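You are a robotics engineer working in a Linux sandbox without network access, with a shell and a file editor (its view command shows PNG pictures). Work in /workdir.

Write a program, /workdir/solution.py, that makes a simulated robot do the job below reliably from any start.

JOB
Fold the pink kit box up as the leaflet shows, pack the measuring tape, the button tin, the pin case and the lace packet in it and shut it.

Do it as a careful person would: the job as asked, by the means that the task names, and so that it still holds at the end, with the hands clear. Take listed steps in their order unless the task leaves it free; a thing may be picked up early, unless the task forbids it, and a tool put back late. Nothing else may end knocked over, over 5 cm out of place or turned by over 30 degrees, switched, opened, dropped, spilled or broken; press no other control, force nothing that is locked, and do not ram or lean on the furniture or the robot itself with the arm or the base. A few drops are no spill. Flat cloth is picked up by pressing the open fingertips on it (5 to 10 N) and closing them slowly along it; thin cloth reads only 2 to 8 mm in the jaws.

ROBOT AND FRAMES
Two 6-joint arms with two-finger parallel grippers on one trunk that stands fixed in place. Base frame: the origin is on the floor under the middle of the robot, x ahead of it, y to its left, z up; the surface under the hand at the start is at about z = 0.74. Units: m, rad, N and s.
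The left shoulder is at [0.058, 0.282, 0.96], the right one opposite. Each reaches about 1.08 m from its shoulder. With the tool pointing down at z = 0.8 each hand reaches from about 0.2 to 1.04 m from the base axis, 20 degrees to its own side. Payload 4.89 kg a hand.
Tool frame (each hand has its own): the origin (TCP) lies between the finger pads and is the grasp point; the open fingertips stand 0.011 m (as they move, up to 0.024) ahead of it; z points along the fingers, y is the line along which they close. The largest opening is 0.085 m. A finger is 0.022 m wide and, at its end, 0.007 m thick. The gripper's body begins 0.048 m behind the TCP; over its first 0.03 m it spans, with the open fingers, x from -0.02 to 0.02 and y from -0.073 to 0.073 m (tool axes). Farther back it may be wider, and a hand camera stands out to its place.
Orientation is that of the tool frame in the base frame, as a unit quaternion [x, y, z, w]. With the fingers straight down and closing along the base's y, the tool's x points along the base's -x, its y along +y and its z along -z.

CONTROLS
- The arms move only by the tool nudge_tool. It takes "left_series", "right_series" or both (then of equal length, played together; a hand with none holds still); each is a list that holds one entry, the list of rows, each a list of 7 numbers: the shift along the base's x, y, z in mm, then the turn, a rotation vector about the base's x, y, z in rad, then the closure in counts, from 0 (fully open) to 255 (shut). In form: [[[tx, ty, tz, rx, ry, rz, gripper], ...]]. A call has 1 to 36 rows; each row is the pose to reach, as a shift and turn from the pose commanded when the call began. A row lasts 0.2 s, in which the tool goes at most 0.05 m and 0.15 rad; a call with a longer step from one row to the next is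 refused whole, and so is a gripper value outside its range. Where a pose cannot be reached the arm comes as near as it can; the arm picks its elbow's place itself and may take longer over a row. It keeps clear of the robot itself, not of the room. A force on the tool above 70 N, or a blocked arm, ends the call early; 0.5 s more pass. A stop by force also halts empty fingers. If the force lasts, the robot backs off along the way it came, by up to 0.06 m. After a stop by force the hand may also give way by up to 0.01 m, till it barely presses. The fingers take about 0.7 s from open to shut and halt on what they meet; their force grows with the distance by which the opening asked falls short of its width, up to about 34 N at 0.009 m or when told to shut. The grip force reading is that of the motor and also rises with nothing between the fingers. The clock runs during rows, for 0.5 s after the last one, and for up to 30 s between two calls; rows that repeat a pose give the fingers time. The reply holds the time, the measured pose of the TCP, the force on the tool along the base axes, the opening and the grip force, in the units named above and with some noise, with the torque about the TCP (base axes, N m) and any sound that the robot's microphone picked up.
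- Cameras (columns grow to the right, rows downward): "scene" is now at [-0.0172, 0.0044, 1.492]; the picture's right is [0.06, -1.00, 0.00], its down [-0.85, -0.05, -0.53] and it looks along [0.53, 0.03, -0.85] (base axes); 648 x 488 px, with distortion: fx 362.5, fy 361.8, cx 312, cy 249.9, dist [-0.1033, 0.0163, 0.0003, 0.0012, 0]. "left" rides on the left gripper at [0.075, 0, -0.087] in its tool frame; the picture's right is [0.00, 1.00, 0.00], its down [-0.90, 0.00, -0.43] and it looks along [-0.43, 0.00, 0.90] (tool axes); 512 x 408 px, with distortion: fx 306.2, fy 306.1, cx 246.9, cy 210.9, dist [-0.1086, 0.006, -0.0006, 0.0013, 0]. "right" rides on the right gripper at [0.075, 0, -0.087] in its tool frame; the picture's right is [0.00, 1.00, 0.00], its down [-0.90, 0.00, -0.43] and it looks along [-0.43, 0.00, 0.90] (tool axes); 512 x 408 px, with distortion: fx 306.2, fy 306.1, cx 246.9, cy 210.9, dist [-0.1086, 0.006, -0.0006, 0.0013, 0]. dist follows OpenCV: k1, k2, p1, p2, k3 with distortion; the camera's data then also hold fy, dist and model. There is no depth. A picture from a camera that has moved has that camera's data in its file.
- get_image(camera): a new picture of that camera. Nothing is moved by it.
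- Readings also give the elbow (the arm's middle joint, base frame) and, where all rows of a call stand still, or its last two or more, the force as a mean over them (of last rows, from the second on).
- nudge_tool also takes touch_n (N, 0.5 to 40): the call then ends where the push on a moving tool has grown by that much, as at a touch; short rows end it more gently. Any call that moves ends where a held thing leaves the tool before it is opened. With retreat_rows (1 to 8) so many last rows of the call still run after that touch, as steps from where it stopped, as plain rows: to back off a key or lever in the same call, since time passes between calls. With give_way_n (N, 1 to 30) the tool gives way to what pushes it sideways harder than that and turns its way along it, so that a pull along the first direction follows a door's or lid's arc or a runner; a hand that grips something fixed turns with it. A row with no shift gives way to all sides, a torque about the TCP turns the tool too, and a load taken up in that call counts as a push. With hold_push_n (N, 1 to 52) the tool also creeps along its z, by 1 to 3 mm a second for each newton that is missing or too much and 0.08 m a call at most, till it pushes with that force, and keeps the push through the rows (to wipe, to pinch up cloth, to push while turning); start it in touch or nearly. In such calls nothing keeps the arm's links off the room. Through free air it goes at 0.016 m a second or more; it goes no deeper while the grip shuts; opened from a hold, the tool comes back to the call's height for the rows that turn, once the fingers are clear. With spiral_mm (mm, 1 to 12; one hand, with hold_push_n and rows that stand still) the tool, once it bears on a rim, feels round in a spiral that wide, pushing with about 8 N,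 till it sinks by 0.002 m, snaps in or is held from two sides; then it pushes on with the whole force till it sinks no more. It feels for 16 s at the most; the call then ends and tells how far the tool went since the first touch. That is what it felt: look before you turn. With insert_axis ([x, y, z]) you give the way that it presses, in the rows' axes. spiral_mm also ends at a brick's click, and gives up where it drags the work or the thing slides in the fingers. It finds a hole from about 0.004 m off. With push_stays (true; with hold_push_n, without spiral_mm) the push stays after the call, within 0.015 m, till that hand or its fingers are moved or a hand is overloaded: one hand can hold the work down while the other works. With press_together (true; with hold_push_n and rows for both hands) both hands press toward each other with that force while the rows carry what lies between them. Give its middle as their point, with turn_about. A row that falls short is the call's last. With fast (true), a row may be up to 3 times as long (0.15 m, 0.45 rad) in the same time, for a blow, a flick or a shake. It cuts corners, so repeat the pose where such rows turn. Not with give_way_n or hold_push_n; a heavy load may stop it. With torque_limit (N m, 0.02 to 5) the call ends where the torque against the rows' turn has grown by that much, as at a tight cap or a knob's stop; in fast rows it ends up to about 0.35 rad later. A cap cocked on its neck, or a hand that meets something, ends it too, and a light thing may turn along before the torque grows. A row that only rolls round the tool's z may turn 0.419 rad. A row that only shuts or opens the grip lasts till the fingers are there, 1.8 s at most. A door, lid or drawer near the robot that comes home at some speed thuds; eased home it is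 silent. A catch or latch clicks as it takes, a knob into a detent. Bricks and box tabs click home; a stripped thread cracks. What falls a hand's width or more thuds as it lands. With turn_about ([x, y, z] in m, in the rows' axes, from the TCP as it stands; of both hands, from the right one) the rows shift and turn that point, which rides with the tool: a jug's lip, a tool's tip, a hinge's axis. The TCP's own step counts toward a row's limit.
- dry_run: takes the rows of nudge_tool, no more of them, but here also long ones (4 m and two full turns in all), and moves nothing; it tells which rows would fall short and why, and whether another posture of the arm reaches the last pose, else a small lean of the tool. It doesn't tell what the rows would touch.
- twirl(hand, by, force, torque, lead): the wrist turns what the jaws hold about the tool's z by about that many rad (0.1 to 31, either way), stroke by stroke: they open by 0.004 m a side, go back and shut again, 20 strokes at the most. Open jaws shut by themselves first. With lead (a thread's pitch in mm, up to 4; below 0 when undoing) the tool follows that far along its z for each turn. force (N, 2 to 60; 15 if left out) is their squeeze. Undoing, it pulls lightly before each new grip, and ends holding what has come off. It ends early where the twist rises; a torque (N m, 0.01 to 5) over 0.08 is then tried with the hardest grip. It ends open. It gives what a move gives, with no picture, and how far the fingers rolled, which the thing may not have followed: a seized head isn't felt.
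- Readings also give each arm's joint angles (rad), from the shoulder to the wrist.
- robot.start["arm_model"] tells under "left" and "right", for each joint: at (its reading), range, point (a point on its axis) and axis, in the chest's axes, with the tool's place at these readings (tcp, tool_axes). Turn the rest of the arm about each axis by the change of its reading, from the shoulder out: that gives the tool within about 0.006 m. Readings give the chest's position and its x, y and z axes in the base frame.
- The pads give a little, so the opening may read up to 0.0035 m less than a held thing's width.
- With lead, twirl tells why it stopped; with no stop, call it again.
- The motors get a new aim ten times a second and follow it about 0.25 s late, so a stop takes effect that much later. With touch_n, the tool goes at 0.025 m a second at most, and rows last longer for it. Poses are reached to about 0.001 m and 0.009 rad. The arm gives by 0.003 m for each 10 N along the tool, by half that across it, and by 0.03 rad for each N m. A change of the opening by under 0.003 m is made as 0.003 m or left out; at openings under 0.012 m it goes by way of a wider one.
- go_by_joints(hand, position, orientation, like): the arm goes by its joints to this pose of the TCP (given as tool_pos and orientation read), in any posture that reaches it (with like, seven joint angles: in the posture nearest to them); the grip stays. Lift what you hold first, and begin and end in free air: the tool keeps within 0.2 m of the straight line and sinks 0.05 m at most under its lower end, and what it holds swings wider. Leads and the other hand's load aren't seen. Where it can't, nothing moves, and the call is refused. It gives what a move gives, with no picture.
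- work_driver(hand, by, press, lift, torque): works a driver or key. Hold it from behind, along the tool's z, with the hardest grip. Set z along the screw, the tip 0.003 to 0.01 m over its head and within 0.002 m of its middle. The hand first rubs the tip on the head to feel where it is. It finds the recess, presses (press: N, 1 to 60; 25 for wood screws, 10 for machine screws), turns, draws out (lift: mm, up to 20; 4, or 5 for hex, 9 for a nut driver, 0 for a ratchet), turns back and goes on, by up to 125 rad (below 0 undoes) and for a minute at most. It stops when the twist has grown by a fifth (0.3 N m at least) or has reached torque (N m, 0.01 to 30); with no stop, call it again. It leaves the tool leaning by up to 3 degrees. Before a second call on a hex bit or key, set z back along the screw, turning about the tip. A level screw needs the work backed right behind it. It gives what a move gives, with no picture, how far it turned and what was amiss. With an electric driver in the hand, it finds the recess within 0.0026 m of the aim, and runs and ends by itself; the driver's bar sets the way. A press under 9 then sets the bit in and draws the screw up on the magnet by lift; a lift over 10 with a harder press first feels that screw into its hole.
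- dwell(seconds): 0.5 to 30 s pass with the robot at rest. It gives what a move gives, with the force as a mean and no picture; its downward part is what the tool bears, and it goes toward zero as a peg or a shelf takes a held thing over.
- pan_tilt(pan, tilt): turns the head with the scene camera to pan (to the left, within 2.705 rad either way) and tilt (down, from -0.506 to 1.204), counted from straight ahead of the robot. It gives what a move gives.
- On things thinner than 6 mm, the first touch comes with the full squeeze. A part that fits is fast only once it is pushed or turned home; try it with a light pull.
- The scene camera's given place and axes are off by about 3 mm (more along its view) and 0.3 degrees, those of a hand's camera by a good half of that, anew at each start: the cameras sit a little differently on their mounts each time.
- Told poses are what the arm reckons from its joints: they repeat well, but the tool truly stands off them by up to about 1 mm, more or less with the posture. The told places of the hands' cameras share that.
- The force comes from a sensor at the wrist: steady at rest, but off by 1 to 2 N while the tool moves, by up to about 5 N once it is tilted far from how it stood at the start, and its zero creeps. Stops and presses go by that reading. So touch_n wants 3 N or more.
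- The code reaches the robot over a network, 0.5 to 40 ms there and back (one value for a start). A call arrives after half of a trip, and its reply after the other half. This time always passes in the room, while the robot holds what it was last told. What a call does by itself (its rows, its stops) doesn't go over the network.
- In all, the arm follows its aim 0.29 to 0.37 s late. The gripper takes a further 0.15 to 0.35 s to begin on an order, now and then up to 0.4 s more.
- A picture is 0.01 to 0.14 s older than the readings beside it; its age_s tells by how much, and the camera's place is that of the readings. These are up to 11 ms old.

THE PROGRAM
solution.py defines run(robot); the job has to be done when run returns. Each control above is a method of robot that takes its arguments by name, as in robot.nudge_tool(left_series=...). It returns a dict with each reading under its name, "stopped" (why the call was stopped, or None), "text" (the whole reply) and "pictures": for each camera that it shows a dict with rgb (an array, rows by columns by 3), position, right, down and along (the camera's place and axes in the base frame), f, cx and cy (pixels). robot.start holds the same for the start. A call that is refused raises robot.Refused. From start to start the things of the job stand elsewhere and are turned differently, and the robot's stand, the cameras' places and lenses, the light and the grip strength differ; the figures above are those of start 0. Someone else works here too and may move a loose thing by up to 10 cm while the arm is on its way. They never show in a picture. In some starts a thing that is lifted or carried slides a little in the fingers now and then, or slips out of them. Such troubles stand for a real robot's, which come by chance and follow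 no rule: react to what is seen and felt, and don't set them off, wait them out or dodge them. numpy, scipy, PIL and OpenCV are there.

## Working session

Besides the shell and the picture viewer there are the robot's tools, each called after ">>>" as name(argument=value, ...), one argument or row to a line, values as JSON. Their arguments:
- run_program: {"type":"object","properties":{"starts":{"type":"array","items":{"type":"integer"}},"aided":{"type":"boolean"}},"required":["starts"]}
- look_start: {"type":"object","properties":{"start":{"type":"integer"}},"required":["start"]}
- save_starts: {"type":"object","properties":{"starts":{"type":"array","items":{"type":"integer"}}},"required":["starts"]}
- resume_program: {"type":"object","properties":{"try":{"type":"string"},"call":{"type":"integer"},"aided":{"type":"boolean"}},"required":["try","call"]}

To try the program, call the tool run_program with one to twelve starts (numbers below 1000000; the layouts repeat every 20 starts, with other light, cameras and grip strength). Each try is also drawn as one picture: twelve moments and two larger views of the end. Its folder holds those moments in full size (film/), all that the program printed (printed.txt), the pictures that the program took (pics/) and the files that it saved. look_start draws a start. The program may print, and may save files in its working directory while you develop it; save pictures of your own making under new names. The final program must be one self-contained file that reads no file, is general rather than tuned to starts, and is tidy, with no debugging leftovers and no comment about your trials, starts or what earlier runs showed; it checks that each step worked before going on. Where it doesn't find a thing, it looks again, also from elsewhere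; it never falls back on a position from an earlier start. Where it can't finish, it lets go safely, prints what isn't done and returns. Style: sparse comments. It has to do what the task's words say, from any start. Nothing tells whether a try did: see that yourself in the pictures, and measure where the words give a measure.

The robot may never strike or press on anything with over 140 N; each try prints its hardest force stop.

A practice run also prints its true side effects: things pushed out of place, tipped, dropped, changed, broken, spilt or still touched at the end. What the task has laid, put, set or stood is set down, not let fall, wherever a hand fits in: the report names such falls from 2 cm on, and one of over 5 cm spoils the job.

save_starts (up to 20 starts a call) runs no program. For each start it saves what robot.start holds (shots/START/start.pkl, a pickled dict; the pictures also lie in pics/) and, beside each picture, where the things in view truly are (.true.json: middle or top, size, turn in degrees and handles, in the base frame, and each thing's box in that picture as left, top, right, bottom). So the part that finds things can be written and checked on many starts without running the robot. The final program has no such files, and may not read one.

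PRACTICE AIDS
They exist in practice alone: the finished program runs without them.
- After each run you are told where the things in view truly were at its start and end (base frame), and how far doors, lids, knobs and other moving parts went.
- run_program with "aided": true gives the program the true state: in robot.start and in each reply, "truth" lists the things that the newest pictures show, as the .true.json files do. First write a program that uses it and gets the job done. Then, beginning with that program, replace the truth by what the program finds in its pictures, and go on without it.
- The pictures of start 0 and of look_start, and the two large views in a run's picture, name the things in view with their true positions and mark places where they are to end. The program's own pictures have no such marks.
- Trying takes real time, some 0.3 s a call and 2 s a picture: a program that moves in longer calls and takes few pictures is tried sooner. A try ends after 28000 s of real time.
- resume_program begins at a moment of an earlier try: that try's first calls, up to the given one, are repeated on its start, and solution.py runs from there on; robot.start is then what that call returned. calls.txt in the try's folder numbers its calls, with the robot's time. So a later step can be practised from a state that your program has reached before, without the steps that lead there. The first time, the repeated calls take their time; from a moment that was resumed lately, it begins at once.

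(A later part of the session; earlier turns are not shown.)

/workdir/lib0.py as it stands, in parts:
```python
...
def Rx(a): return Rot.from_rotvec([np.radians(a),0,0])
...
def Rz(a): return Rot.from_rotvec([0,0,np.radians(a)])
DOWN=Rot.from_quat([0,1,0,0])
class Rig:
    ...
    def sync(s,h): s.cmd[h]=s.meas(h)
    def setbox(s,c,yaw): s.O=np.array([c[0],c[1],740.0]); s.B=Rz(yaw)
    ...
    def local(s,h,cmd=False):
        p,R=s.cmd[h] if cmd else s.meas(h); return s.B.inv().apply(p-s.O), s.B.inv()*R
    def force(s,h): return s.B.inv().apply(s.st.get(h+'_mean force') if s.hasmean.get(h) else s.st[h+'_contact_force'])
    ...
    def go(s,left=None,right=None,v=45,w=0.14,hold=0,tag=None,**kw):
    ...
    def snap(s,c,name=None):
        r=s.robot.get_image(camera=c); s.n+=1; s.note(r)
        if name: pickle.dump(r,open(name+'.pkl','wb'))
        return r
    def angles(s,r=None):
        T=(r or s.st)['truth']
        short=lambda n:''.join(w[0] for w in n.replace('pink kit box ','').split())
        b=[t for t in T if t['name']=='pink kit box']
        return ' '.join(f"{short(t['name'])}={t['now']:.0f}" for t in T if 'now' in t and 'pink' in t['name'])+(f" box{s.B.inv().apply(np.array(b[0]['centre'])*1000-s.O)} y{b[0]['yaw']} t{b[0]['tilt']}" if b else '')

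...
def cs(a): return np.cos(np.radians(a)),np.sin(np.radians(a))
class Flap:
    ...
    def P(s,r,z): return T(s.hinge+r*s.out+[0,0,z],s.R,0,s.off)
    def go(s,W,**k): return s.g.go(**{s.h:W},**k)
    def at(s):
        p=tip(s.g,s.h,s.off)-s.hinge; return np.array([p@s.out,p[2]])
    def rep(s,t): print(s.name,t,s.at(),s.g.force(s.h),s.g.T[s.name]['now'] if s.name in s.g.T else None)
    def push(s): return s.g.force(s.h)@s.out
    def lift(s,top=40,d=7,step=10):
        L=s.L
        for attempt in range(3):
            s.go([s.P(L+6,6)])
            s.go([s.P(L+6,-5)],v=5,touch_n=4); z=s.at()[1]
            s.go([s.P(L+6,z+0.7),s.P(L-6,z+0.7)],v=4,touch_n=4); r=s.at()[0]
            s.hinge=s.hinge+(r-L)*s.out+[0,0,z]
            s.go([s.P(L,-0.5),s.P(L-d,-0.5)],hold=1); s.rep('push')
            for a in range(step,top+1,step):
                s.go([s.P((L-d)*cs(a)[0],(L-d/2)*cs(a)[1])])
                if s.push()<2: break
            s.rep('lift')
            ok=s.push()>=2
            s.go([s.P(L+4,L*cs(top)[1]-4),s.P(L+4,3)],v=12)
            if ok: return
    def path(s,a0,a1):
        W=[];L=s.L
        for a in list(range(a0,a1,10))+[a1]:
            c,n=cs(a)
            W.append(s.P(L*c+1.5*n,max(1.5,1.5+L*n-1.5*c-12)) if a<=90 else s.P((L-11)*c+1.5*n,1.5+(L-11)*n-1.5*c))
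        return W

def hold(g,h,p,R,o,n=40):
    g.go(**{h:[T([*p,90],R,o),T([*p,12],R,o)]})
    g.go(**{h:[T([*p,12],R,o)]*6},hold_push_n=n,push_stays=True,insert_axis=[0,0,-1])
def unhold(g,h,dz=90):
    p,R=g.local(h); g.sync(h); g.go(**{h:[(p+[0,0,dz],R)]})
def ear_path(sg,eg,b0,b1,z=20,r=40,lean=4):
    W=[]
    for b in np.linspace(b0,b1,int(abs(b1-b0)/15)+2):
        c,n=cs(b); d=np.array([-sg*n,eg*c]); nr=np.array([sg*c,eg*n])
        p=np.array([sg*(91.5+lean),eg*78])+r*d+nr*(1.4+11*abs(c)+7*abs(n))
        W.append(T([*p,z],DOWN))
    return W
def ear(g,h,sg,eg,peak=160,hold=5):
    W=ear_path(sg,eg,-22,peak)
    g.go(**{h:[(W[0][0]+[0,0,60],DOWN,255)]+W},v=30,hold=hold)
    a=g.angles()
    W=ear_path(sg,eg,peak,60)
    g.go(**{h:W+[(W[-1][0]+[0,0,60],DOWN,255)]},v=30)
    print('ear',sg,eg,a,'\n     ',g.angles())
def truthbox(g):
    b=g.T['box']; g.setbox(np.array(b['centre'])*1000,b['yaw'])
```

View /workdir/pics/all0.png

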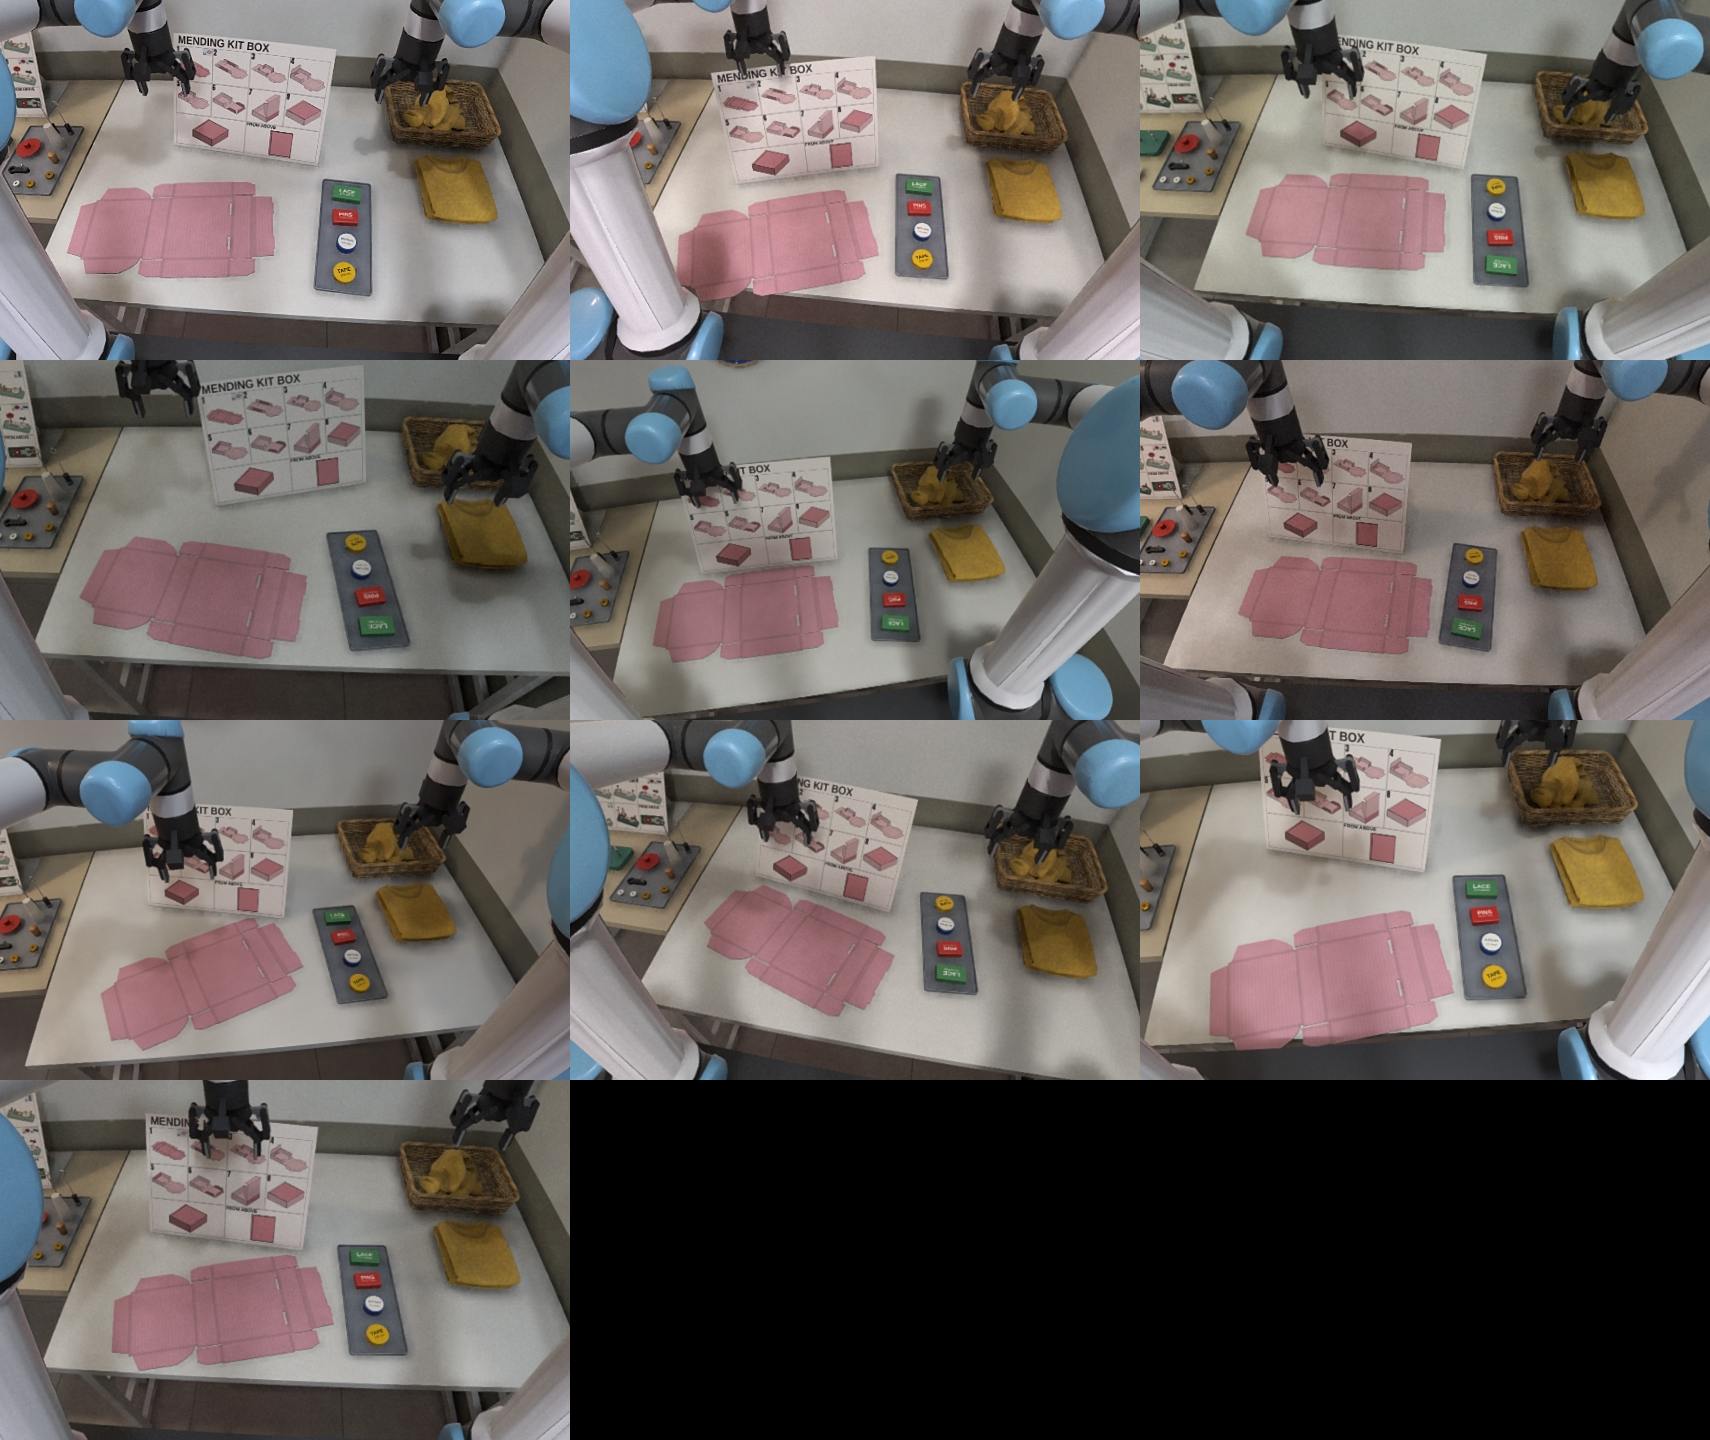

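```bash
cd /workdir; cat > lay.py <<'EOF'
import json,glob,numpy as np
for s in range(20):
    T={}
    for f in sorted(glob.glob(f'shots/{s}/pics/*.true.json')):
        d=json.load(open(f)); L=d if isinstance(d,list) else d.get('things',d)
        for t in L: T[t['name']]=t
    def f(n):
        t=T.get(n)
        if not t: return '-'
        c=t.get('centre',t.get('top')); return f"({c[0]:.3f},{c[1]:.3f},{c[2]:.3f}) {t.get('yaw')}"
    print(s,'box',f('pink kit box'),'| tray',f('notions tray'),'| leaf',f('box leaflet'))
EOF
python3 lay.py
```

```text
0 box (0.457,0.212,0.741) 5.0 | tray (0.460,-0.146,0.745) -94.0 | leaf (0.796,0.115,0.873) -98.0
1 box (0.393,0.154,0.741) 17.0 | tray (0.473,-0.149,0.745) -89.0 | leaf (0.697,0.197,0.873) -75.0
2 box (0.421,0.128,0.741) 0.0 | tray (0.414,-0.190,0.745) 90.0 | leaf (0.721,0.085,0.873) -100.0
3 box (0.458,0.141,0.741) -8.0 | tray (0.495,-0.184,0.745) 97.0 | leaf (0.878,0.009,0.873) -75.0
4 box (0.455,0.122,0.741) 0.0 | tray - | leaf (0.699,0.117,0.873) -91.0
5 box (0.405,0.154,0.741) -3.0 | tray - | leaf (0.686,0.246,0.873) -98.0
6 box (0.525,0.062,0.741) 21.0 | tray (0.550,-0.264,0.745) -88.0 | leaf -
7 box (0.467,0.174,0.741) -18.0 | tray (0.568,-0.155,0.745) 96.0 | leaf (0.758,0.194,0.873) -100.0
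8 box (0.330,0.087,0.741) 9.0 | tray - | leaf (0.739,0.104,0.873) -106.0
9 box (0.481,0.084,0.741) 13.0 | tray - | leaf (0.776,0.156,0.873) -97.0
10 box (0.468,0.227,0.741) 2.0 | tray - | leaf (0.740,0.207,0.873) -86.0
11 box (0.468,0.151,0.741) 32.0 | tray - | leaf (0.779,0.222,0.873) -80.0
12 box (0.419,0.101,0.741) 25.0 | tray (0.447,-0.243,0.745) 95.0 | leaf (0.749,0.095,0.873) -98.0
13 box (0.393,0.189,0.741) -11.0 | tray (0.466,-0.157,0.745) 98.0 | leaf (0.673,0.167,0.873) -85.0
14 box (0.524,0.149,0.741) -13.0 | tray (0.638,-0.190,0.745) 109.0 | leaf (0.825,0.213,0.873) -89.0
15 box (0.516,0.092,0.741) -26.0 | tray (0.557,-0.185,0.745) -88.0 | leaf -
16 box (0.569,0.108,0.741) 37.0 | tray (0.598,-0.168,0.745) 89.0 | leaf (0.902,0.043,0.873) -86.0
17 box (0.395,0.151,0.741) -15.0 | tray (0.458,-0.139,0.745) -87.0 | leaf (0.795,0.125,0.873) -97.0
18 box (0.475,0.097,0.741) 3.0 | tray - | leaf (0.833,0.072,0.873) -70.0
19 box (0.395,0.185,0.741) 17.0 | tray (0.541,-0.142,0.745) -87.0 | leaf (0.729,0.177,0.873) -99.0
```

```bash
cd /workdir; python3 - <<'EOF'
s=open('lib0.py').read()
a=s.index("    def lift(s"); b=s.index("    def path(s")
s=s[:a]+'''    def lift(s,top=56,n=13,z0=-1.3):
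        L=s.L
        s.go([s.P(L+4,4)]); s.go([s.P(L+4,z0),s.P(L+2,z0)],v=2)
        W=[s.P(L+1,z0),s.P(L,z0),s.P(L-1,z0),s.P(L-2,z0),s.P(L-2.5,z0),s.P(L-3,z0)]
        for a in np.linspace(0,top,int(top*L/57/4)+2)[1:]: W.append(s.P(L*cs(a)[0]-3,z0+L*cs(a)[1]))
        s.go(W,hold_push_n=n,insert_axis=list(s.g.B.apply(-s.out))); s.rep('lift')
'''+s[b:]
s=s.replace("def ear_path(sg,eg,b0,b1,z=20","def ear_path(sg,eg,b0,b1,z=10")
open('lib0.py','w').write(s)
EOF
cat > e.py <<'EOF'
def run(robot):
    g=Rig(robot); g.setbox([456.5,212],5.0)
    RH=Rx(35)*Rz(90)*DOWN
    g.go(left=[T([-150,25,100],DOWN)],right=[T([0,-50,120],RH,66)])
    hold(g,'right',(0,-50),RH,66,40)
    for name,sg in [('left side',-1),('right side',1)]:
        f=Flap(g,'left',name,(sg*139.5,25),(sg,0),48,DOWN)
        f.go([f.P(54,80)])
        f.lift()
        f.go([f.P(20,38)]+f.path(91,150),v=8,hold=25); f.rep('over')
        f.go(f.path(70,150)[::-1]+[f.P(25,80)],v=15); f.rep('rest')
        print(g.st['t'],g.st['right_contact_force'],g.angles())
    for sg in (1,-1): ear(g,'left',sg,1,152,10)
    g.go(left=[T([-50,150,150],DOWN)])
    unhold(g,'right')
    print(g.st['t'],g.angles()); truthbox(g)
    LH=Rx(-35)*Rz(-90)*DOWN
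    g.go(right=[T([-110,-115,100],DOWN)],left=[T([0,15,120],LH,50)])
    hold(g,'left',(0,15),LH,50,40)
    for sg in (-1,1): ear(g,'right',sg,-1,152,10)
    g.go(right=[T([0,-150,120],Rz(90)*DOWN)])
    g.snap('right','s1');print('     ',g.angles(),g.st['t'])
EOF
cat lib0.py e.py > solution.py
```

```text
(no output)
```

>>> run_program(
  starts=[0],
  aided=true,
)

```text
start 0: the program ran to its end; ended at 97 s after 30 calls; force stops 0; side effects: kit box is still touched; picture: runs/021_start0/film.png
truly, at the start (base frame, m): pink kit box middle [0.457, 0.212, 0.741], turned 5.0 degrees; measuring tape middle [0.346, -0.138, 0.752], turned -74.0 degrees; pink kit box inside top [0.456, 0.214, 0.743], turned 5.0 degrees; button tin middle [0.424, -0.147, 0.754], turned -102.0 degrees; pin case middle [0.498, -0.147, 0.753], turned -90.0 degrees; lace packet middle [0.572, -0.154, 0.752], turned -97.0 degrees; pink kit box right side middle [0.572, 0.222, 0.741], turned to 0.0 degrees (shut 90.0, open 0.0); pink kit box right back ear middle [0.562, 0.327, 0.741], turned to 0.0 degrees (shut 90.0, open 0.0); box leaflet middle [0.796, 0.115, 0.873], turned -98.0 degrees; pink kit box right front ear middle [0.581, 0.115, 0.741], turned to -0.0 degrees (shut 90.0, open 0.0); pink kit box right lid wing middle [0.543, 0.43, 0.741], turned to 0.0 degrees (shut 90.0, open 0.0); folded yellow t-shirt middle [0.612, -0.445, 0.771], turned -89.0 degrees; pink kit box back wall middle [0.447, 0.317, 0.741], turned to -0.0 degrees (shut 90.0, open 0.0); notions tray middle [0.46, -0.146, 0.745], turned -94.0 degrees; folded yellow t-shirt middle [0.622, -0.441, 0.75], turned -91.0 degrees; pink kit box front wall middle [0.466, 0.107, 0.741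], turned to -0.0 degrees (shut 90.0, open 0.0)
truly, at the end (base frame, m): pink kit box middle [0.457, 0.212, 0.741], turned 5.0 degrees; measuring tape middle [0.346, -0.138, 0.752], turned -74.0 degrees; pink kit box inside top [0.457, 0.214, 0.743], turned 5.0 degrees; button tin middle [0.424, -0.147, 0.754], turned -102.0 degrees; pin case middle [0.498, -0.147, 0.753], turned -90.0 degrees; lace packet middle [0.572, -0.154, 0.752], turned -97.0 degrees; pink kit box back wall middle [0.447, 0.317, 0.741], turned to 0.1 degrees (shut 90.0, open 0.0); pink kit box right side middle [0.572, 0.223, 0.742], turned to 0.3 degrees (shut 90.0, open 0.0); pink kit box left side middle [0.342, 0.201, 0.742], turned to 0.1 degrees (shut 90.0, open 0.0); pink kit box front wall middle [0.467, 0.107, 0.742], turned to 0.1 degrees (shut 90.0, open 0.0); pink kit box right back ear middle [0.562, 0.327, 0.742], turned to 0.1 degrees (shut 90.0, open 0.0); pink kit box left back ear middle [0.332, 0.306, 0.742], turned to 0.1 degrees (shut 90.0, open 0.0); pink kit box inner wall middle [0.472, 0.053, 0.742], turned to -0.0 degrees (shut 90.0, open 0.0); pink kit box wall top middle [0.469, 0.079, 0.742], turned to -0.0 degrees (shut 90.0, open 0.0); pink kit box right front ear middle [0.582, 0.116, 0.742], turned to 0.0 degrees (shut 90.0, open 0.0); pink kit box left front ear middle [0.352, 0.094, 0.742], turned to 0.0 degrees (shut 90.0, open 0.0)
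truly, parts that move: pink kit box right side turns from 90 (shut) to 0 (open) degrees: 0 at the start, 0 to 0.3 on the way, 0.3 at the end; pink kit box right back ear turns from 90 (shut) to 0 (open) degrees: 0 at the start, 0 to 0.1 on the way, 0.1 at the end; pink kit box right front ear turns from 90 (shut) to 0 (open) degrees: -0 at the start, -0 to -0 on the way, 0 at the end; pink kit box right lid wing turns from 90 (shut) to 0 (open) degrees: 0 at the start, 0 to 0 on the way, -0 at the end; pink kit box back wall turns from 90 (shut) to 0 (open) degrees: -0 at the start, -0 to 0.1 on the way, 0.1 at the end; pink kit box front wall turns from 90 (shut) to 0 (open) degrees: -0 at the start, -0 to 0.1 on the way, 0.1 at the end; pink kit box left side turns from 90 (shut) to 0 (open) degrees: 0 at the start, 0 to 0.1 on the way, 0.1 at the end; pink kit box left back ear turns from 90 (shut) to 0 (open) degrees: 0 at the start, 0 to 0.1 on the way, 0.1 at the end
left side lift [ 8.5 38.4] [-0.6  0.3  0. ] 0.0
left side over [-31.4  21.2] [-0.2 -0.1  0.2] 0.0
left side rest [25.5 79.9] [-0.  -0.3  0.1] 0.0
26.7 [-0.6, 1.3, 38.7] fw=0 wt=-0 iw=-0 ls=0 rfe=0 lfe=0 rs=0 lbe=0 bw=0 rbe=0 box[ 1.5 -0.1  1. ] y5.0 t0
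right side lift [ 4.7 37.9] [-0.1 -0.3 -0.1] 0.0
right side over [-31.2  21.9] [-0.1 -0.5  0.5] 0.0
right side rest [24.9 80.9] [-0.3 -0.3 -0.3] 0.0
46.9 [-2.7, 0.7, 39.0] fw=0 wt=-0 iw=-0 rs=0 rfe=0 lfe=0 ls=0 rbe=0 bw=0 lbe=0 box[ 0.5 -0.   1. ] y5.0 t0
ear 1 1 fw=0 wt=-0 rs=0 rbe=0 bw=0 iw=-0 rfe=0 lfe=0 ls=0 rlw=-0 box[ 0.5 -0.   1. ] y5.0 t0 
      fw=0 wt=-0 iw=-0 rbe=0 bw=0 rfe=0 lfe=0 rs=0 ls=0 rlw=-0 box[ 0.5 -0.   1. ] y5.0 t0
ear -1 1 fw=0 wt=-0 ls=0 lbe=0 bw=0 iw=-0 rfe=0 lfe=0 rs=0 llw=0 box[ 0.5 -0.   1. ] y5.0 t0 
      fw=0 wt=-0 iw=-0 lbe=0 bw=0 rfe=0 lfe=0 rs=0 ls=0 llw=0 box[ 0.5 -0.   1. ] y5.0 t0
  ! 21 ['stopped in row 2 (right hand): the held thing left the tool; the commanded pose is now the measured one']
67.5 fw=0 wt=-0 iw=-0 lfe=0 rfe=0 ls=0 rs=0 bw=0 l=-0 lbe=0 box[ 0.5 -0.   1. ] y5.0 t0
ear -1 -1 ls=0 bw=0 lfe=0 fw=0 wt=-0 rs=0 iw=-0 rbe=0 lbe=0 rfe=0 box[0. 0. 1.] y5.0 t0 
      bw=0 lfe=0 fw=0 wt=-0 rs=0 ls=0 iw=-0 rbe=0 lbe=0 rfe=0 box[0. 0. 1.] y5.0 t0
ear 1 -1 rs=0 bw=0 rfe=0 fw=0 wt=-0 ls=0 iw=-0 rbe=0 lbe=0 lfe=0 box[0. 0. 1.] y5.0 t0 
      bw=0 rfe=0 fw=0 wt=-0 rs=0 ls=0 iw=-0 rbe=0 lbe=0 lfe=0 box[0. 0. 1.] y5.0 t0
      bw=0 rs=0 ls=0 fw=0 rbe=0 lbe=0 iw=-0 wt=-0 rfe=0 lfe=0 box[0. 0. 1.] y5.0 t0 96.6
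```

```bash
cd /workdir; python3 - <<'EOF'
s=open('lib0.py').read()
a=s.index("    def lift(s"); b=s.index("    def path(s")
s=s[:a]+'''    def lift(s,top=48,n=16,z0=-1.3,v=3):
        L=s.L
        for attempt in range(2):
            s.go([s.P(L+4,4)]); d=5
            s.go([s.P(L+4,z0),s.P(L-d,z0)],v=2,hold=1); s.rep('push')
            while s.push()<n-3 and d<20:
                d+=min(4,(n-s.push())/2.8); s.go([s.P(L-d,z0)],v=2,hold=1); s.rep('push')
            s.go([s.P(L*cs(a)[0]-d,z0+L*cs(a)[1]) for a in np.linspace(0,top,int(np.ceil(top*L/57.3/v))+1)[1:]]); s.rep('lift')
            if s.push()>3: return
            s.go([s.P(L+4,L*cs(top)[1])])
        raise SystemExit
'''+s[b:]
s=s.replace("    p,R=g.local(h); g.sync(h); g.go(**{h:[(p+[0,0,dz],R)]})","    p,R=g.local(h); g.sync(h)\n    for k in range(2):\n        if not g.go(**{h:[(p+[0,0,dz],R)]})['stopped']: break")
open('lib0.py','w').write(s)
EOF
cat lib0.py e.py > solution.py
```

```text
(no output)
```

>>> run_program(
  starts=[0],
  aided=true,
)

```text
start 0: the program ran to its end; ended at 36 s after 20 calls; force stops 2, the hardest at 70 N; side effects: kit box is still touched; picture: runs/022_start0/film.png
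truly, at the start (base frame, m): pink kit box middle [0.457, 0.212, 0.741], turned 5.0 degrees; measuring tape middle [0.346, -0.138, 0.752], turned -74.0 degrees; pink kit box inside top [0.456, 0.214, 0.743], turned 5.0 degrees; button tin middle [0.424, -0.147, 0.754], turned -102.0 degrees; pin case middle [0.498, -0.147, 0.753], turned -90.0 degrees; lace packet middle [0.572, -0.154, 0.752], turned -97.0 degrees; pink kit box right side middle [0.572, 0.222, 0.741], turned to 0.0 degrees (shut 90.0, open 0.0); pink kit box right back ear middle [0.562, 0.327, 0.741], turned to 0.0 degrees (shut 90.0, open 0.0); box leaflet middle [0.796, 0.115, 0.873], turned -98.0 degrees; pink kit box right front ear middle [0.581, 0.115, 0.741], turned to -0.0 degrees (shut 90.0, open 0.0); pink kit box right lid wing middle [0.543, 0.43, 0.741], turned to 0.0 degrees (shut 90.0, open 0.0); folded yellow t-shirt middle [0.612, -0.445, 0.771], turned -89.0 degrees; pink kit box back wall middle [0.447, 0.317, 0.741], turned to -0.0 degrees (shut 90.0, open 0.0); notions tray middle [0.46, -0.146, 0.745], turned -94.0 degrees; folded yellow t-shirt middle [0.622, -0.441, 0.75], turned -91.0 degrees; pink kit box front wall middle [0.466, 0.107, 0.741], turned to -0.0 degrees (shut 90.0, open 0.0)
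truly, at the end (base frame, m): pink kit box middle [0.476, 0.213, 0.741], turned 3.0 degrees; measuring tape middle [0.346, -0.138, 0.752], turned -74.0 degrees; pink kit box inside top [0.476, 0.215, 0.743], turned 3.0 degrees; button tin middle [0.424, -0.147, 0.754], turned -102.0 degrees; pin case middle [0.498, -0.147, 0.753], turned -90.0 degrees; pink kit box front wall middle [0.481, 0.107, 0.742], turned to 0.0 degrees (shut 90.0, open 0.0); pink kit box wall top middle [0.482, 0.08, 0.742], turned to -0.0 degrees (shut 90.0, open 0.0); pink kit box left side middle [0.36, 0.208, 0.742], turned to 1.1 degrees (shut 90.0, open 0.0); pink kit box inner wall middle [0.483, 0.053, 0.742], turned to -0.0 degrees (shut 90.0, open 0.0); pink kit box left front ear middle [0.365, 0.101, 0.742], turned to 0.0 degrees (shut 90.0, open 0.0); pink kit box left back ear middle [0.356, 0.313, 0.742], turned to 0.0 degrees (shut 90.0, open 0.0); pink kit box right front ear middle [0.596, 0.111, 0.742], turned to 0.0 degrees (shut 90.0, open 0.0); pink kit box right side middle [0.592, 0.218, 0.742], turned to 0.0 degrees (shut 90.0, open 0.0); pink kit box back wall middle [0.471, 0.319, 0.741], turned to 0.0 degrees (shut 90.0, open 0.0); pink kit box right back ear middle [0.587, 0.323, 0.742], turned to 0.0 degrees (shut 90.0, open 0.0); pink kit box left lid wing middle [0.361, 0.418, 0.742], turned to 0.0 degrees (shut 90.0, open 0.0)
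truly, parts that move: pink kit box right side turns from 90 (shut) to 0 (open) degrees: 0 at the start, 0 to 0 on the way, 0 at the end; pink kit box right back ear turns from 90 (shut) to 0 (open) degrees: 0 at the start, 0 to 0 on the way, 0 at the end; pink kit box right front ear turns from 90 (shut) to 0 (open) degrees: -0 at the start, -0 to -0 on the way, 0 at the end; pink kit box right lid wing turns from 90 (shut) to 0 (open) degrees: 0 at the start, 0 to 0 on the way, 0 at the end; pink kit box back wall turns from 90 (shut) to 0 (open) degrees: -0 at the start, -0 to -0 on the way, 0 at the end; pink kit box front wall turns from 90 (shut) to 0 (open) degrees: -0 at the start, -0 to -0 on the way, 0 at the end; pink kit box left side turns from 90 (shut) to 0 (open) degrees: 0 at the start, 0 to 1.1 on the way, 1.1 at the end; pink kit box left back ear turns from 90 (shut) to 0 (open) degrees: 0 at the start, 0 to 0 on the way, 0 at the end
  ! 6 ['stopped in row 6 (left hand): the force on the tool passed its limit at 70 N (the readings are from after the stop); the commanded pose is now the measured one']
left side push [50.7 -0.6] [-4.8  0.8 15.3] 0.0
  ! 7 ['stopped in row 4 (left hand): the force on the tool passed its limit at 70 N (the readings are from after the stop); the commanded pose is now the measured one']
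left side push [48.6 -0.5] [-0.4 -0.3  0. ] 0.1
left side push [35.9 -0.8] [-5.1  0.9  3.6] 0.0
left side push [30.8 -0.6] [-3.3  0.7  6.5] -0.0
left side push [28.8 -0.7] [-6.2  3.5  4.8] 0.0
left side lift [11.5 34.3] [-0.1 -0.3  0.1] 0.6
left side push [43.4 -0.5] [-0.6 -0.9  0.1] 0.6
left side push [39.7 -0.4] [-0.9  0.1  0.5] 0.6
left side push [35.8 -0.3] [-0.9 -0.   0.1] 0.6
left side push [31.2 -0.8] [-0.5 -0.4  2.7] 0.6
left side push [28.  -0.7] [-2.2 -0.3  0.2] 0.5
left side lift [12.  35.1] [-0.2 -0.7 -0.5] 1.1
```

```bash
cd /workdir; python3 - <<'EOF'
s=open('lib0.py').read()
a=s.index("    def lift(s"); b=s.index("    def path(s")
s=s[:a]+'''    def lift(s,top=38,n=16,v=3):
        L=s.L
        for attempt in range(2):
            s.go([s.P(L+4,3)]); s.go([s.P(L+4,-2.2)],v=1.4); s.rep('table')
            z=s.at()[1]+0.8; d=5
            s.go([s.P(L+4,z),s.P(L-d,z)],v=2); s.rep('push')
            while s.push()<n-3 and d<14:
                d+=min(4,(n-s.push())/2.8); s.go([s.P(L-d,z)],v=2); s.rep('push')
            r=s.at()[0]; d=r-(L-d); s.hinge=s.hinge+(r-L)*s.out
            s.go([s.P((L-d)*cs(a)[0]-d*a/200,z+(L-d/2)*cs(a)[1]) for a in np.linspace(0,top,int(np.ceil(top*L/57.3/v))+1)[1:]]); s.rep('lift')
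            if s.push()>3: return [s.P(L+2,L*cs(top)[1]-8),s.P(L+2,2.5)]
            s.go([s.P(L+4,L*cs(top)[1])])
        raise SystemExit
'''+s[b:]
open('lib0.py','w').write(s)
s=open('e.py').read()
s=s.replace("""        f.lift()
        f.go([f.P(20,38)]+f.path(91,150),v=8,hold=25); f.rep('over')""","""        W=f.lift()
        f.go(W+f.path(20,150),v=10,hold=20); f.rep('over')""")
open('e.py','w').write(s)
EOF
cat lib0.py e.py > solution.py
```

```text
(no output)
```

>>> run_program(
  starts=[0],
  aided=true,
)

```text
start 0: the program ran to its end; ended at 31 s after 18 calls; force stops 1, the hardest at 70 N; side effects: kit box is still touched; picture: runs/023_start0/film.png
truly, at the start (base frame, m): pink kit box middle [0.457, 0.212, 0.741], turned 5.0 degrees; measuring tape middle [0.346, -0.138, 0.752], turned -74.0 degrees; pink kit box inside top [0.456, 0.214, 0.743], turned 5.0 degrees; button tin middle [0.424, -0.147, 0.754], turned -102.0 degrees; pin case middle [0.498, -0.147, 0.753], turned -90.0 degrees; lace packet middle [0.572, -0.154, 0.752], turned -97.0 degrees; pink kit box right side middle [0.572, 0.222, 0.741], turned to 0.0 degrees (shut 90.0, open 0.0); pink kit box right back ear middle [0.562, 0.327, 0.741], turned to 0.0 degrees (shut 90.0, open 0.0); box leaflet middle [0.796, 0.115, 0.873], turned -98.0 degrees; pink kit box right front ear middle [0.581, 0.115, 0.741], turned to -0.0 degrees (shut 90.0, open 0.0); pink kit box right lid wing middle [0.543, 0.43, 0.741], turned to 0.0 degrees (shut 90.0, open 0.0); folded yellow t-shirt middle [0.612, -0.445, 0.771], turned -89.0 degrees; pink kit box back wall middle [0.447, 0.317, 0.741], turned to -0.0 degrees (shut 90.0, open 0.0); notions tray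 middle [0.46, -0.146, 0.745], turned -94.0 degrees; folded yellow t-shirt middle [0.622, -0.441, 0.75], turned -91.0 degrees; pink kit box front wall middle [0.466, 0.107, 0.741], turned to -0.0 degrees (shut 90.0, open 0.0)
truly, at the end (base frame, m): pink kit box middle [0.474, 0.212, 0.741], turned 2.0 degrees; measuring tape middle [0.346, -0.138, 0.752], turned -74.0 degrees; pink kit box inside top [0.474, 0.214, 0.743], turned 2.0 degrees; button tin middle [0.424, -0.147, 0.754], turned -102.0 degrees; pin case middle [0.498, -0.147, 0.753], turned -90.0 degrees; pink kit box front wall middle [0.478, 0.106, 0.742], turned to 0.0 degrees (shut 90.0, open 0.0); pink kit box left side middle [0.359, 0.207, 0.744], turned to 5.6 degrees (shut 90.0, open 0.0); pink kit box wall top middle [0.479, 0.079, 0.742], turned to -0.0 degrees (shut 90.0, open 0.0); pink kit box inner wall middle [0.481, 0.052, 0.742], turned to -0.0 degrees (shut 90.0, open 0.0); pink kit box left back ear middle [0.355, 0.312, 0.744], turned to 0.0 degrees (shut 90.0, open 0.0); pink kit box left front ear middle [0.363, 0.1, 0.744], turned to 0.1 degrees (shut 90.0, open 0.0); pink kit box right front ear middle [0.594, 0.109, 0.742], turned to 0.0 degrees (shut 90.0, open 0.0); pink kit box right side middle [0.59, 0.217, 0.742], turned to 0.0 degrees (shut 90.0, open 0.0); pink kit box back wall middle [0.47, 0.318, 0.741], turned to 0.0 degrees (shut 90.0, open 0.0); pink kit box left lid wing middle [0.36, 0.417, 0.742], turned to 0.1 degrees (shut 90.0, open 0.0); pink kit box right back ear middle [0.585, 0.322, 0.742], turned to 0.0 degrees (shut 90.0, open 0.0)
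truly, parts that move: pink kit box right side turns from 90 (shut) to 0 (open) degrees: 0 at the start, 0 to 0 on the way, 0 at the end; pink kit box right back ear turns from 90 (shut) to 0 (open) degrees: 0 at the start, 0 to 0 on the way, 0 at the end; pink kit box right front ear turns from 90 (shut) to 0 (open) degrees: -0 at the start, -0 to -0 on the way, 0 at the end; pink kit box right lid wing turns from 90 (shut) to 0 (open) degrees: 0 at the start, 0 to 0 on the way, 0 at the end; pink kit box back wall turns from 90 (shut) to 0 (open) degrees: -0 at the start, -0 to -0 on the way, 0 at the end; pink kit box front wall turns from 90 (shut) to 0 (open) degrees: -0 at the start, -0 to -0 on the way, 0 at the end; pink kit box left side turns from 90 (shut) to 0 (open) degrees: 0 at the start, 0 to 5.6 on the way, 5.6 at the end; pink kit box left back ear turns from 90 (shut) to 0 (open) degrees: 0 at the start, 0 to 0 on the way, 0 at the end
left side table [51.1 -0.5] [-0.6  1.2  6.3] 0.0
left side push [46.7 -0.3] [-11.5  -0.4   1.8] 0.0
left side push [46.4 -0.3] [-14.6   0.9   3.7] 0.0
left side lift [32.8 28.4] [-0.3 -0.5  0.1] 3.3
  ! 12 ['stopped in row 4 (left hand): the force on the tool passed its limit at 70 N (the readings are from after the stop); the commanded pose is now the measured one']
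left side table [51.9 -0.7] [-1.8  0.9  5.7] 3.3
left side push [44.6 -0.7] [-3.4  0.7  0.5] 3.3
left side push [40.5 -0.7] [-4.7  1.4  0.6] 3.2
left side push [35.9 -0.4] [-4.3  1.1  0.6] 3.3
left side push [32.2 -0.3] [-4.4  1.9  0.9] 3.3
left side lift [36.8 29.3] [-0.1  0.1 -0.3] 5.6
```

```bash
cd /workdir; cat > e.py <<'EOF'
def run(robot):
    g=Rig(robot); g.setbox([456.5,212],5.0)
    RH=Rx(35)*Rz(90)*DOWN
    g.go(left=[T([-150,25,100],DOWN)],right=[T([0,-40,120],RH,66)])
    hold(g,'right',(0,-40),RH,66,40)
    for name,sg in [('left side',-1),('right side',1)]:
        s=Flap(g,'left',name,(sg*139.5,25),(sg,0),48,DOWN); L=48
        def rep(t):
            a=g.T[name]['now']; F=g.force('left'); h=F@s.out; V=-F[2]; c,n=cs(a)
            print(name,t,'%.1f'%g.st['t'],s.at(),'ang',a,'corner z %.1f'%(48*n),'Fh %.1f V %.1f rad %.1f tan %.1f'%(h,V,h*c-V*n,h*n+V*c),'hold',g.st['right_contact_force'],'box',g.B.inv().apply(np.array(g.T['box']['centre'])*1000-g.O)[:2])
        s.go([s.P(54,80),s.P(L+4,3)]); s.go([s.P(L+4,-2.2)],v=1.4); rep('table')
        z=s.at()[1]+1.0
        s.go([s.P(L+3,z),s.P(L-2,z)],v=1); rep('meet')
        d=2+(20-s.push())/2.8
        s.go([s.P(L-d,z)],v=2); rep('push')
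        r=s.at()[0]; d=r-(L-d); s.hinge=s.hinge+(r-L)*s.out
        arc=lambda a:s.P((L-d)*cs(a)[0]-d*a/200,z+(L-d/2)*cs(a)[1])
        if sg<0:
            for a in range(4,41,4):
                s.go([arc(a)],v=2); rep('a%d'%a)
                if s.push()<2: break
        else:
            s.go([arc(a) for a in range(2,41,2)]); rep('cont')
        s.go([s.P(L+6,30),s.P(L+6,80)]); rep('rest')
EOF
cat lib0.py e.py > solution.py
```

```text
(no output)
```

>>> run_program(
  starts=[0],
  aided=true,
)

```text
start 0: the program ran to its end; ended at 32 s after 16 calls; force stops 1, the hardest at 70 N; side effects: kit box is still touched; picture: runs/024_start0/film.png
truly, at the start (base frame, m): pink kit box middle [0.457, 0.212, 0.741], turned 5.0 degrees; measuring tape middle [0.346, -0.138, 0.752], turned -74.0 degrees; pink kit box inside top [0.456, 0.214, 0.743], turned 5.0 degrees; button tin middle [0.424, -0.147, 0.754], turned -102.0 degrees; pin case middle [0.498, -0.147, 0.753], turned -90.0 degrees; lace packet middle [0.572, -0.154, 0.752], turned -97.0 degrees; pink kit box right side middle [0.572, 0.222, 0.741], turned to 0.0 degrees (shut 90.0, open 0.0); pink kit box right back ear middle [0.562, 0.327, 0.741], turned to 0.0 degrees (shut 90.0, open 0.0); box leaflet middle [0.796, 0.115, 0.873], turned -98.0 degrees; pink kit box right front ear middle [0.581, 0.115, 0.741], turned to -0.0 degrees (shut 90.0, open 0.0); pink kit box right lid wing middle [0.543, 0.43, 0.741], turned to 0.0 degrees (shut 90.0, open 0.0); folded yellow t-shirt middle [0.612, -0.445, 0.771], turned -89.0 degrees; pink kit box back wall middle [0.447, 0.317, 0.741], turned to -0.0 degrees (shut 90.0, open 0.0); notions tray middle [0.46, -0.146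, 0.745], turned -94.0 degrees; folded yellow t-shirt middle [0.622, -0.441, 0.75], turned -91.0 degrees; pink kit box front wall middle [0.466, 0.107, 0.741], turned to -0.0 degrees (shut 90.0, open 0.0)
truly, at the end (base frame, m): pink kit box middle [0.464, 0.213, 0.741], turned 4.0 degrees; measuring tape middle [0.346, -0.138, 0.752], turned -74.0 degrees; pink kit box inside top [0.463, 0.215, 0.743], turned 4.0 degrees; button tin middle [0.424, -0.147, 0.754], turned -102.0 degrees; pin case middle [0.498, -0.147, 0.753], turned -90.0 degrees; pink kit box front wall middle [0.47, 0.108, 0.742], turned to 0.0 degrees (shut 90.0, open 0.0); pink kit box wall top middle [0.472, 0.081, 0.742], turned to -0.0 degrees (shut 90.0, open 0.0); pink kit box right side middle [0.579, 0.221, 0.741], turned to 0.0 degrees (shut 90.0, open 0.0); pink kit box inner wall middle [0.474, 0.054, 0.742], turned to -0.0 degrees (shut 90.0, open 0.0); pink kit box left side middle [0.348, 0.206, 0.742], turned to 0.9 degrees (shut 90.0, open 0.0); pink kit box left front ear middle [0.355, 0.099, 0.742], turned to 0.0 degrees (shut 90.0, open 0.0); pink kit box right back ear middle [0.572, 0.326, 0.742], turned to 0.1 degrees (shut 90.0, open 0.0); pink kit box right front ear middle [0.586, 0.114, 0.742], turned to 0.1 degrees (shut 90.0, open 0.0); pink kit box back wall middle [0.457, 0.319, 0.741], turned to 0.0 degrees (shut 90.0, open 0.0); pink kit box left back ear middle [0.342, 0.311, 0.742], turned to 0.0 degrees (shut 90.0, open 0.0); pink kit box right lid wing middle [0.555, 0.429, 0.742], turned to 0.0 degrees (shut 90.0, open 0.0)
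truly, parts that move: pink kit box right side turns from 90 (shut) to 0 (open) degrees: 0 at the start, -0.1 to 0 on the way, 0 at the end; pink kit box right back ear turns from 90 (shut) to 0 (open) degrees: 0 at the start, 0 to 0.1 on the way, 0.1 at the end; pink kit box right front ear turns from 90 (shut) to 0 (open) degrees: -0 at the start, -0 to 0.1 on the way, 0.1 at the end; pink kit box right lid wing turns from 90 (shut) to 0 (open) degrees: 0 at the start, 0 to 0 on the way, 0 at the end; pink kit box back wall turns from 90 (shut) to 0 (open) degrees: -0 at the start, -0 to -0 on the way, 0 at the end; pink kit box front wall turns from 90 (shut) to 0 (open) degrees: -0 at the start, -0 to -0 on the way, 0 at the end; pink kit box left side turns from 90 (shut) to 0 (open) degrees: 0 at the start, 0 to 2.5 on the way, 0.9 at the end; pink kit box left back ear turns from 90 (shut) to 0 (open) degrees: 0 at the start, 0 to 0 on the way, 0 at the end
  ! 5 ['stopped in row 4 (left hand): the force on the tool passed its limit at 70 N (the readings are from after the stop); the commanded pose is now the measured one']
left side table 11.1 [52.2 -0.7] ang 0.0 corner z 0.0 Fh 0.3 V -0.9 rad 0.3 tan -0.9 hold [-0.9, -0.3, 3.2] box [0.6 1. ]
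left side meet 13.2 [46.4 -0. ] ang 0.4 corner z 0.3 Fh 3.9 V 0.4 rad 3.9 tan 0.4 hold [2.4, 0.6, 3.3] box [1.6 0.9]
left side push 14.4 [41.5 -0.5] ang -0.0 corner z -0.0 Fh 4.8 V -1.3 rad 4.8 tan -1.3 hold [2.3, 0.8, 3.4] box [6.6 0.4]
left side a4 15.5 [46.5  2.7] ang 2.5 corner z 2.1 Fh 2.8 V 0.6 rad 2.8 tan 0.7 hold [2.0, 1.0, 3.1] box [7.6 0.3]
left side a8 16.5 [45.5  6.5] ang 0.9 corner z 0.8 Fh 0.3 V 0.5 rad 0.3 tan 0.5 hold [1.7, 1.2, 3.2] box [7.6 0.3]
left side rest 17.8 [53.1 79.9] ang 0.9 corner z 0.8 Fh 0.0 V -0.0 rad 0.0 tan 0.0 hold [1.5, 0.5, 3.1] box [7.6 0.3]
right side table 21.7 [52.8  1.9] ang -0.1 corner z -0.1 Fh -3.1 V -12.7 rad -3.2 tan -12.7 hold [1.1, 1.1, 3.3] box [7.6 0.3]
right side meet 24.8 [46.3  2.5] ang -0.0 corner z -0.0 Fh 0.2 V -0.0 rad 0.2 tan -0.0 hold [0.2, 1.0, 3.6] box [7.6 0.3]
right side push 26.2 [39.2  2.5] ang 0.0 corner z 0.0 Fh 0.2 V -0.1 rad 0.2 tan -0.1 hold [0.5, 1.2, 3.5] box [7.6 0.3]
right side cont 30.9 [36.6 33. ] ang 0.0 corner z 0.0 Fh -0.0 V -0.1 rad -0.0 tan -0.1 hold [0.6, 0.8, 3.6] box [7.6 0.3]
right side rest 32.1 [54.  79.8] ang 0.0 corner z 0.0 Fh -0.2 V 0.3 rad -0.2 tan 0.3 hold [0.3, 1.3, 3.6] box [7.6 0.3]
```

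```bash
cat /workdir/runs/024_start0/printed.txt
```

```text
  ! 5 ['stopped in row 4 (left hand): the force on the tool passed its limit at 70 N (the readings are from after the stop); the commanded pose is now the measured one']
left side table 11.1 [52.2 -0.7] ang 0.0 corner z 0.0 Fh 0.3 V -0.9 rad 0.3 tan -0.9 hold [-0.9, -0.3, 3.2] box [0.6 1. ]
left side meet 13.2 [46.4 -0. ] ang 0.4 corner z 0.3 Fh 3.9 V 0.4 rad 3.9 tan 0.4 hold [2.4, 0.6, 3.3] box [1.6 0.9]
left side push 14.4 [41.5 -0.5] ang -0.0 corner z -0.0 Fh 4.8 V -1.3 rad 4.8 tan -1.3 hold [2.3, 0.8, 3.4] box [6.6 0.4]
left side a4 15.5 [46.5  2.7] ang 2.5 corner z 2.1 Fh 2.8 V 0.6 rad 2.8 tan 0.7 hold [2.0, 1.0, 3.1] box [7.6 0.3]
left side a8 16.5 [45.5  6.5] ang 0.9 corner z 0.8 Fh 0.3 V 0.5 rad 0.3 tan 0.5 hold [1.7, 1.2, 3.2] box [7.6 0.3]
left side rest 17.8 [53.1 79.9] ang 0.9 corner z 0.8 Fh 0.0 V -0.0 rad 0.0 tan 0.0 hold [1.5, 0.5, 3.1] box [7.6 0.3]
right side table 21.7 [52.8  1.9] ang -0.1 corner z -0.1 Fh -3.1 V -12.7 rad -3.2 tan -12.7 hold [1.1, 1.1, 3.3] box [7.6 0.3]
right side meet 24.8 [46.3  2.5] ang -0.0 corner z -0.0 Fh 0.2 V -0.0 rad 0.2 tan -0.0 hold [0.2, 1.0, 3.6] box [7.6 0.3]
right side push 26.2 [39.2  2.5] ang 0.0 corner z 0.0 Fh 0.2 V -0.1 rad 0.2 tan -0.1 hold [0.5, 1.2, 3.5] box [7.6 0.3]
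right side cont 30.9 [36.6 33. ] ang 0.0 corner z 0.0 Fh -0.0 V -0.1 rad -0.0 tan -0.1 hold [0.6, 0.8, 3.6] box [7.6 0.3]
right side rest 32.1 [54.  79.8] ang 0.0 corner z 0.0 Fh -0.2 V 0.3 rad -0.2 tan 0.3 hold [0.3, 1.3, 3.6] box [7.6 0.3]
```

```bash
cd /workdir; python3 - <<'EOF'
s=open('lib0.py').read()
s=s.replace("""    g.go(**{h:[T([*p,12],R,o)]*6},hold_push_n=n,push_stays=True,insert_axis=[0,0,-1])
""","""    g.go(**{h:[T([*p,12],R,o)]*6},hold_push_n=n,push_stays=True,insert_axis=[0,0,-1]); g.holder=(h,n)
def rehold(g):
    h,n=g.holder
    if g.st[h+'_contact_force'][2]<n*0.6:
        g.sync(h); g.go(**{h:[g.local(h,True)]*4},hold_push_n=n,push_stays=True,insert_axis=[0,0,-1]); print('rehold',g.st[h+'_contact_force'])
""")
open('lib0.py','w').write(s)
s=open('e.py').read()
s=s.replace("""        z=s.at()[1]+1.0
""","""        z=s.at()[1]+1.3; s.go([s.P(L+4,z)]); rehold(g)
""").replace("rep('meet')","rep('meet'); rehold(g)")
open('e.py','w').write(s)
EOF
cat lib0.py e.py > solution.py
```

```text
(no output)
```

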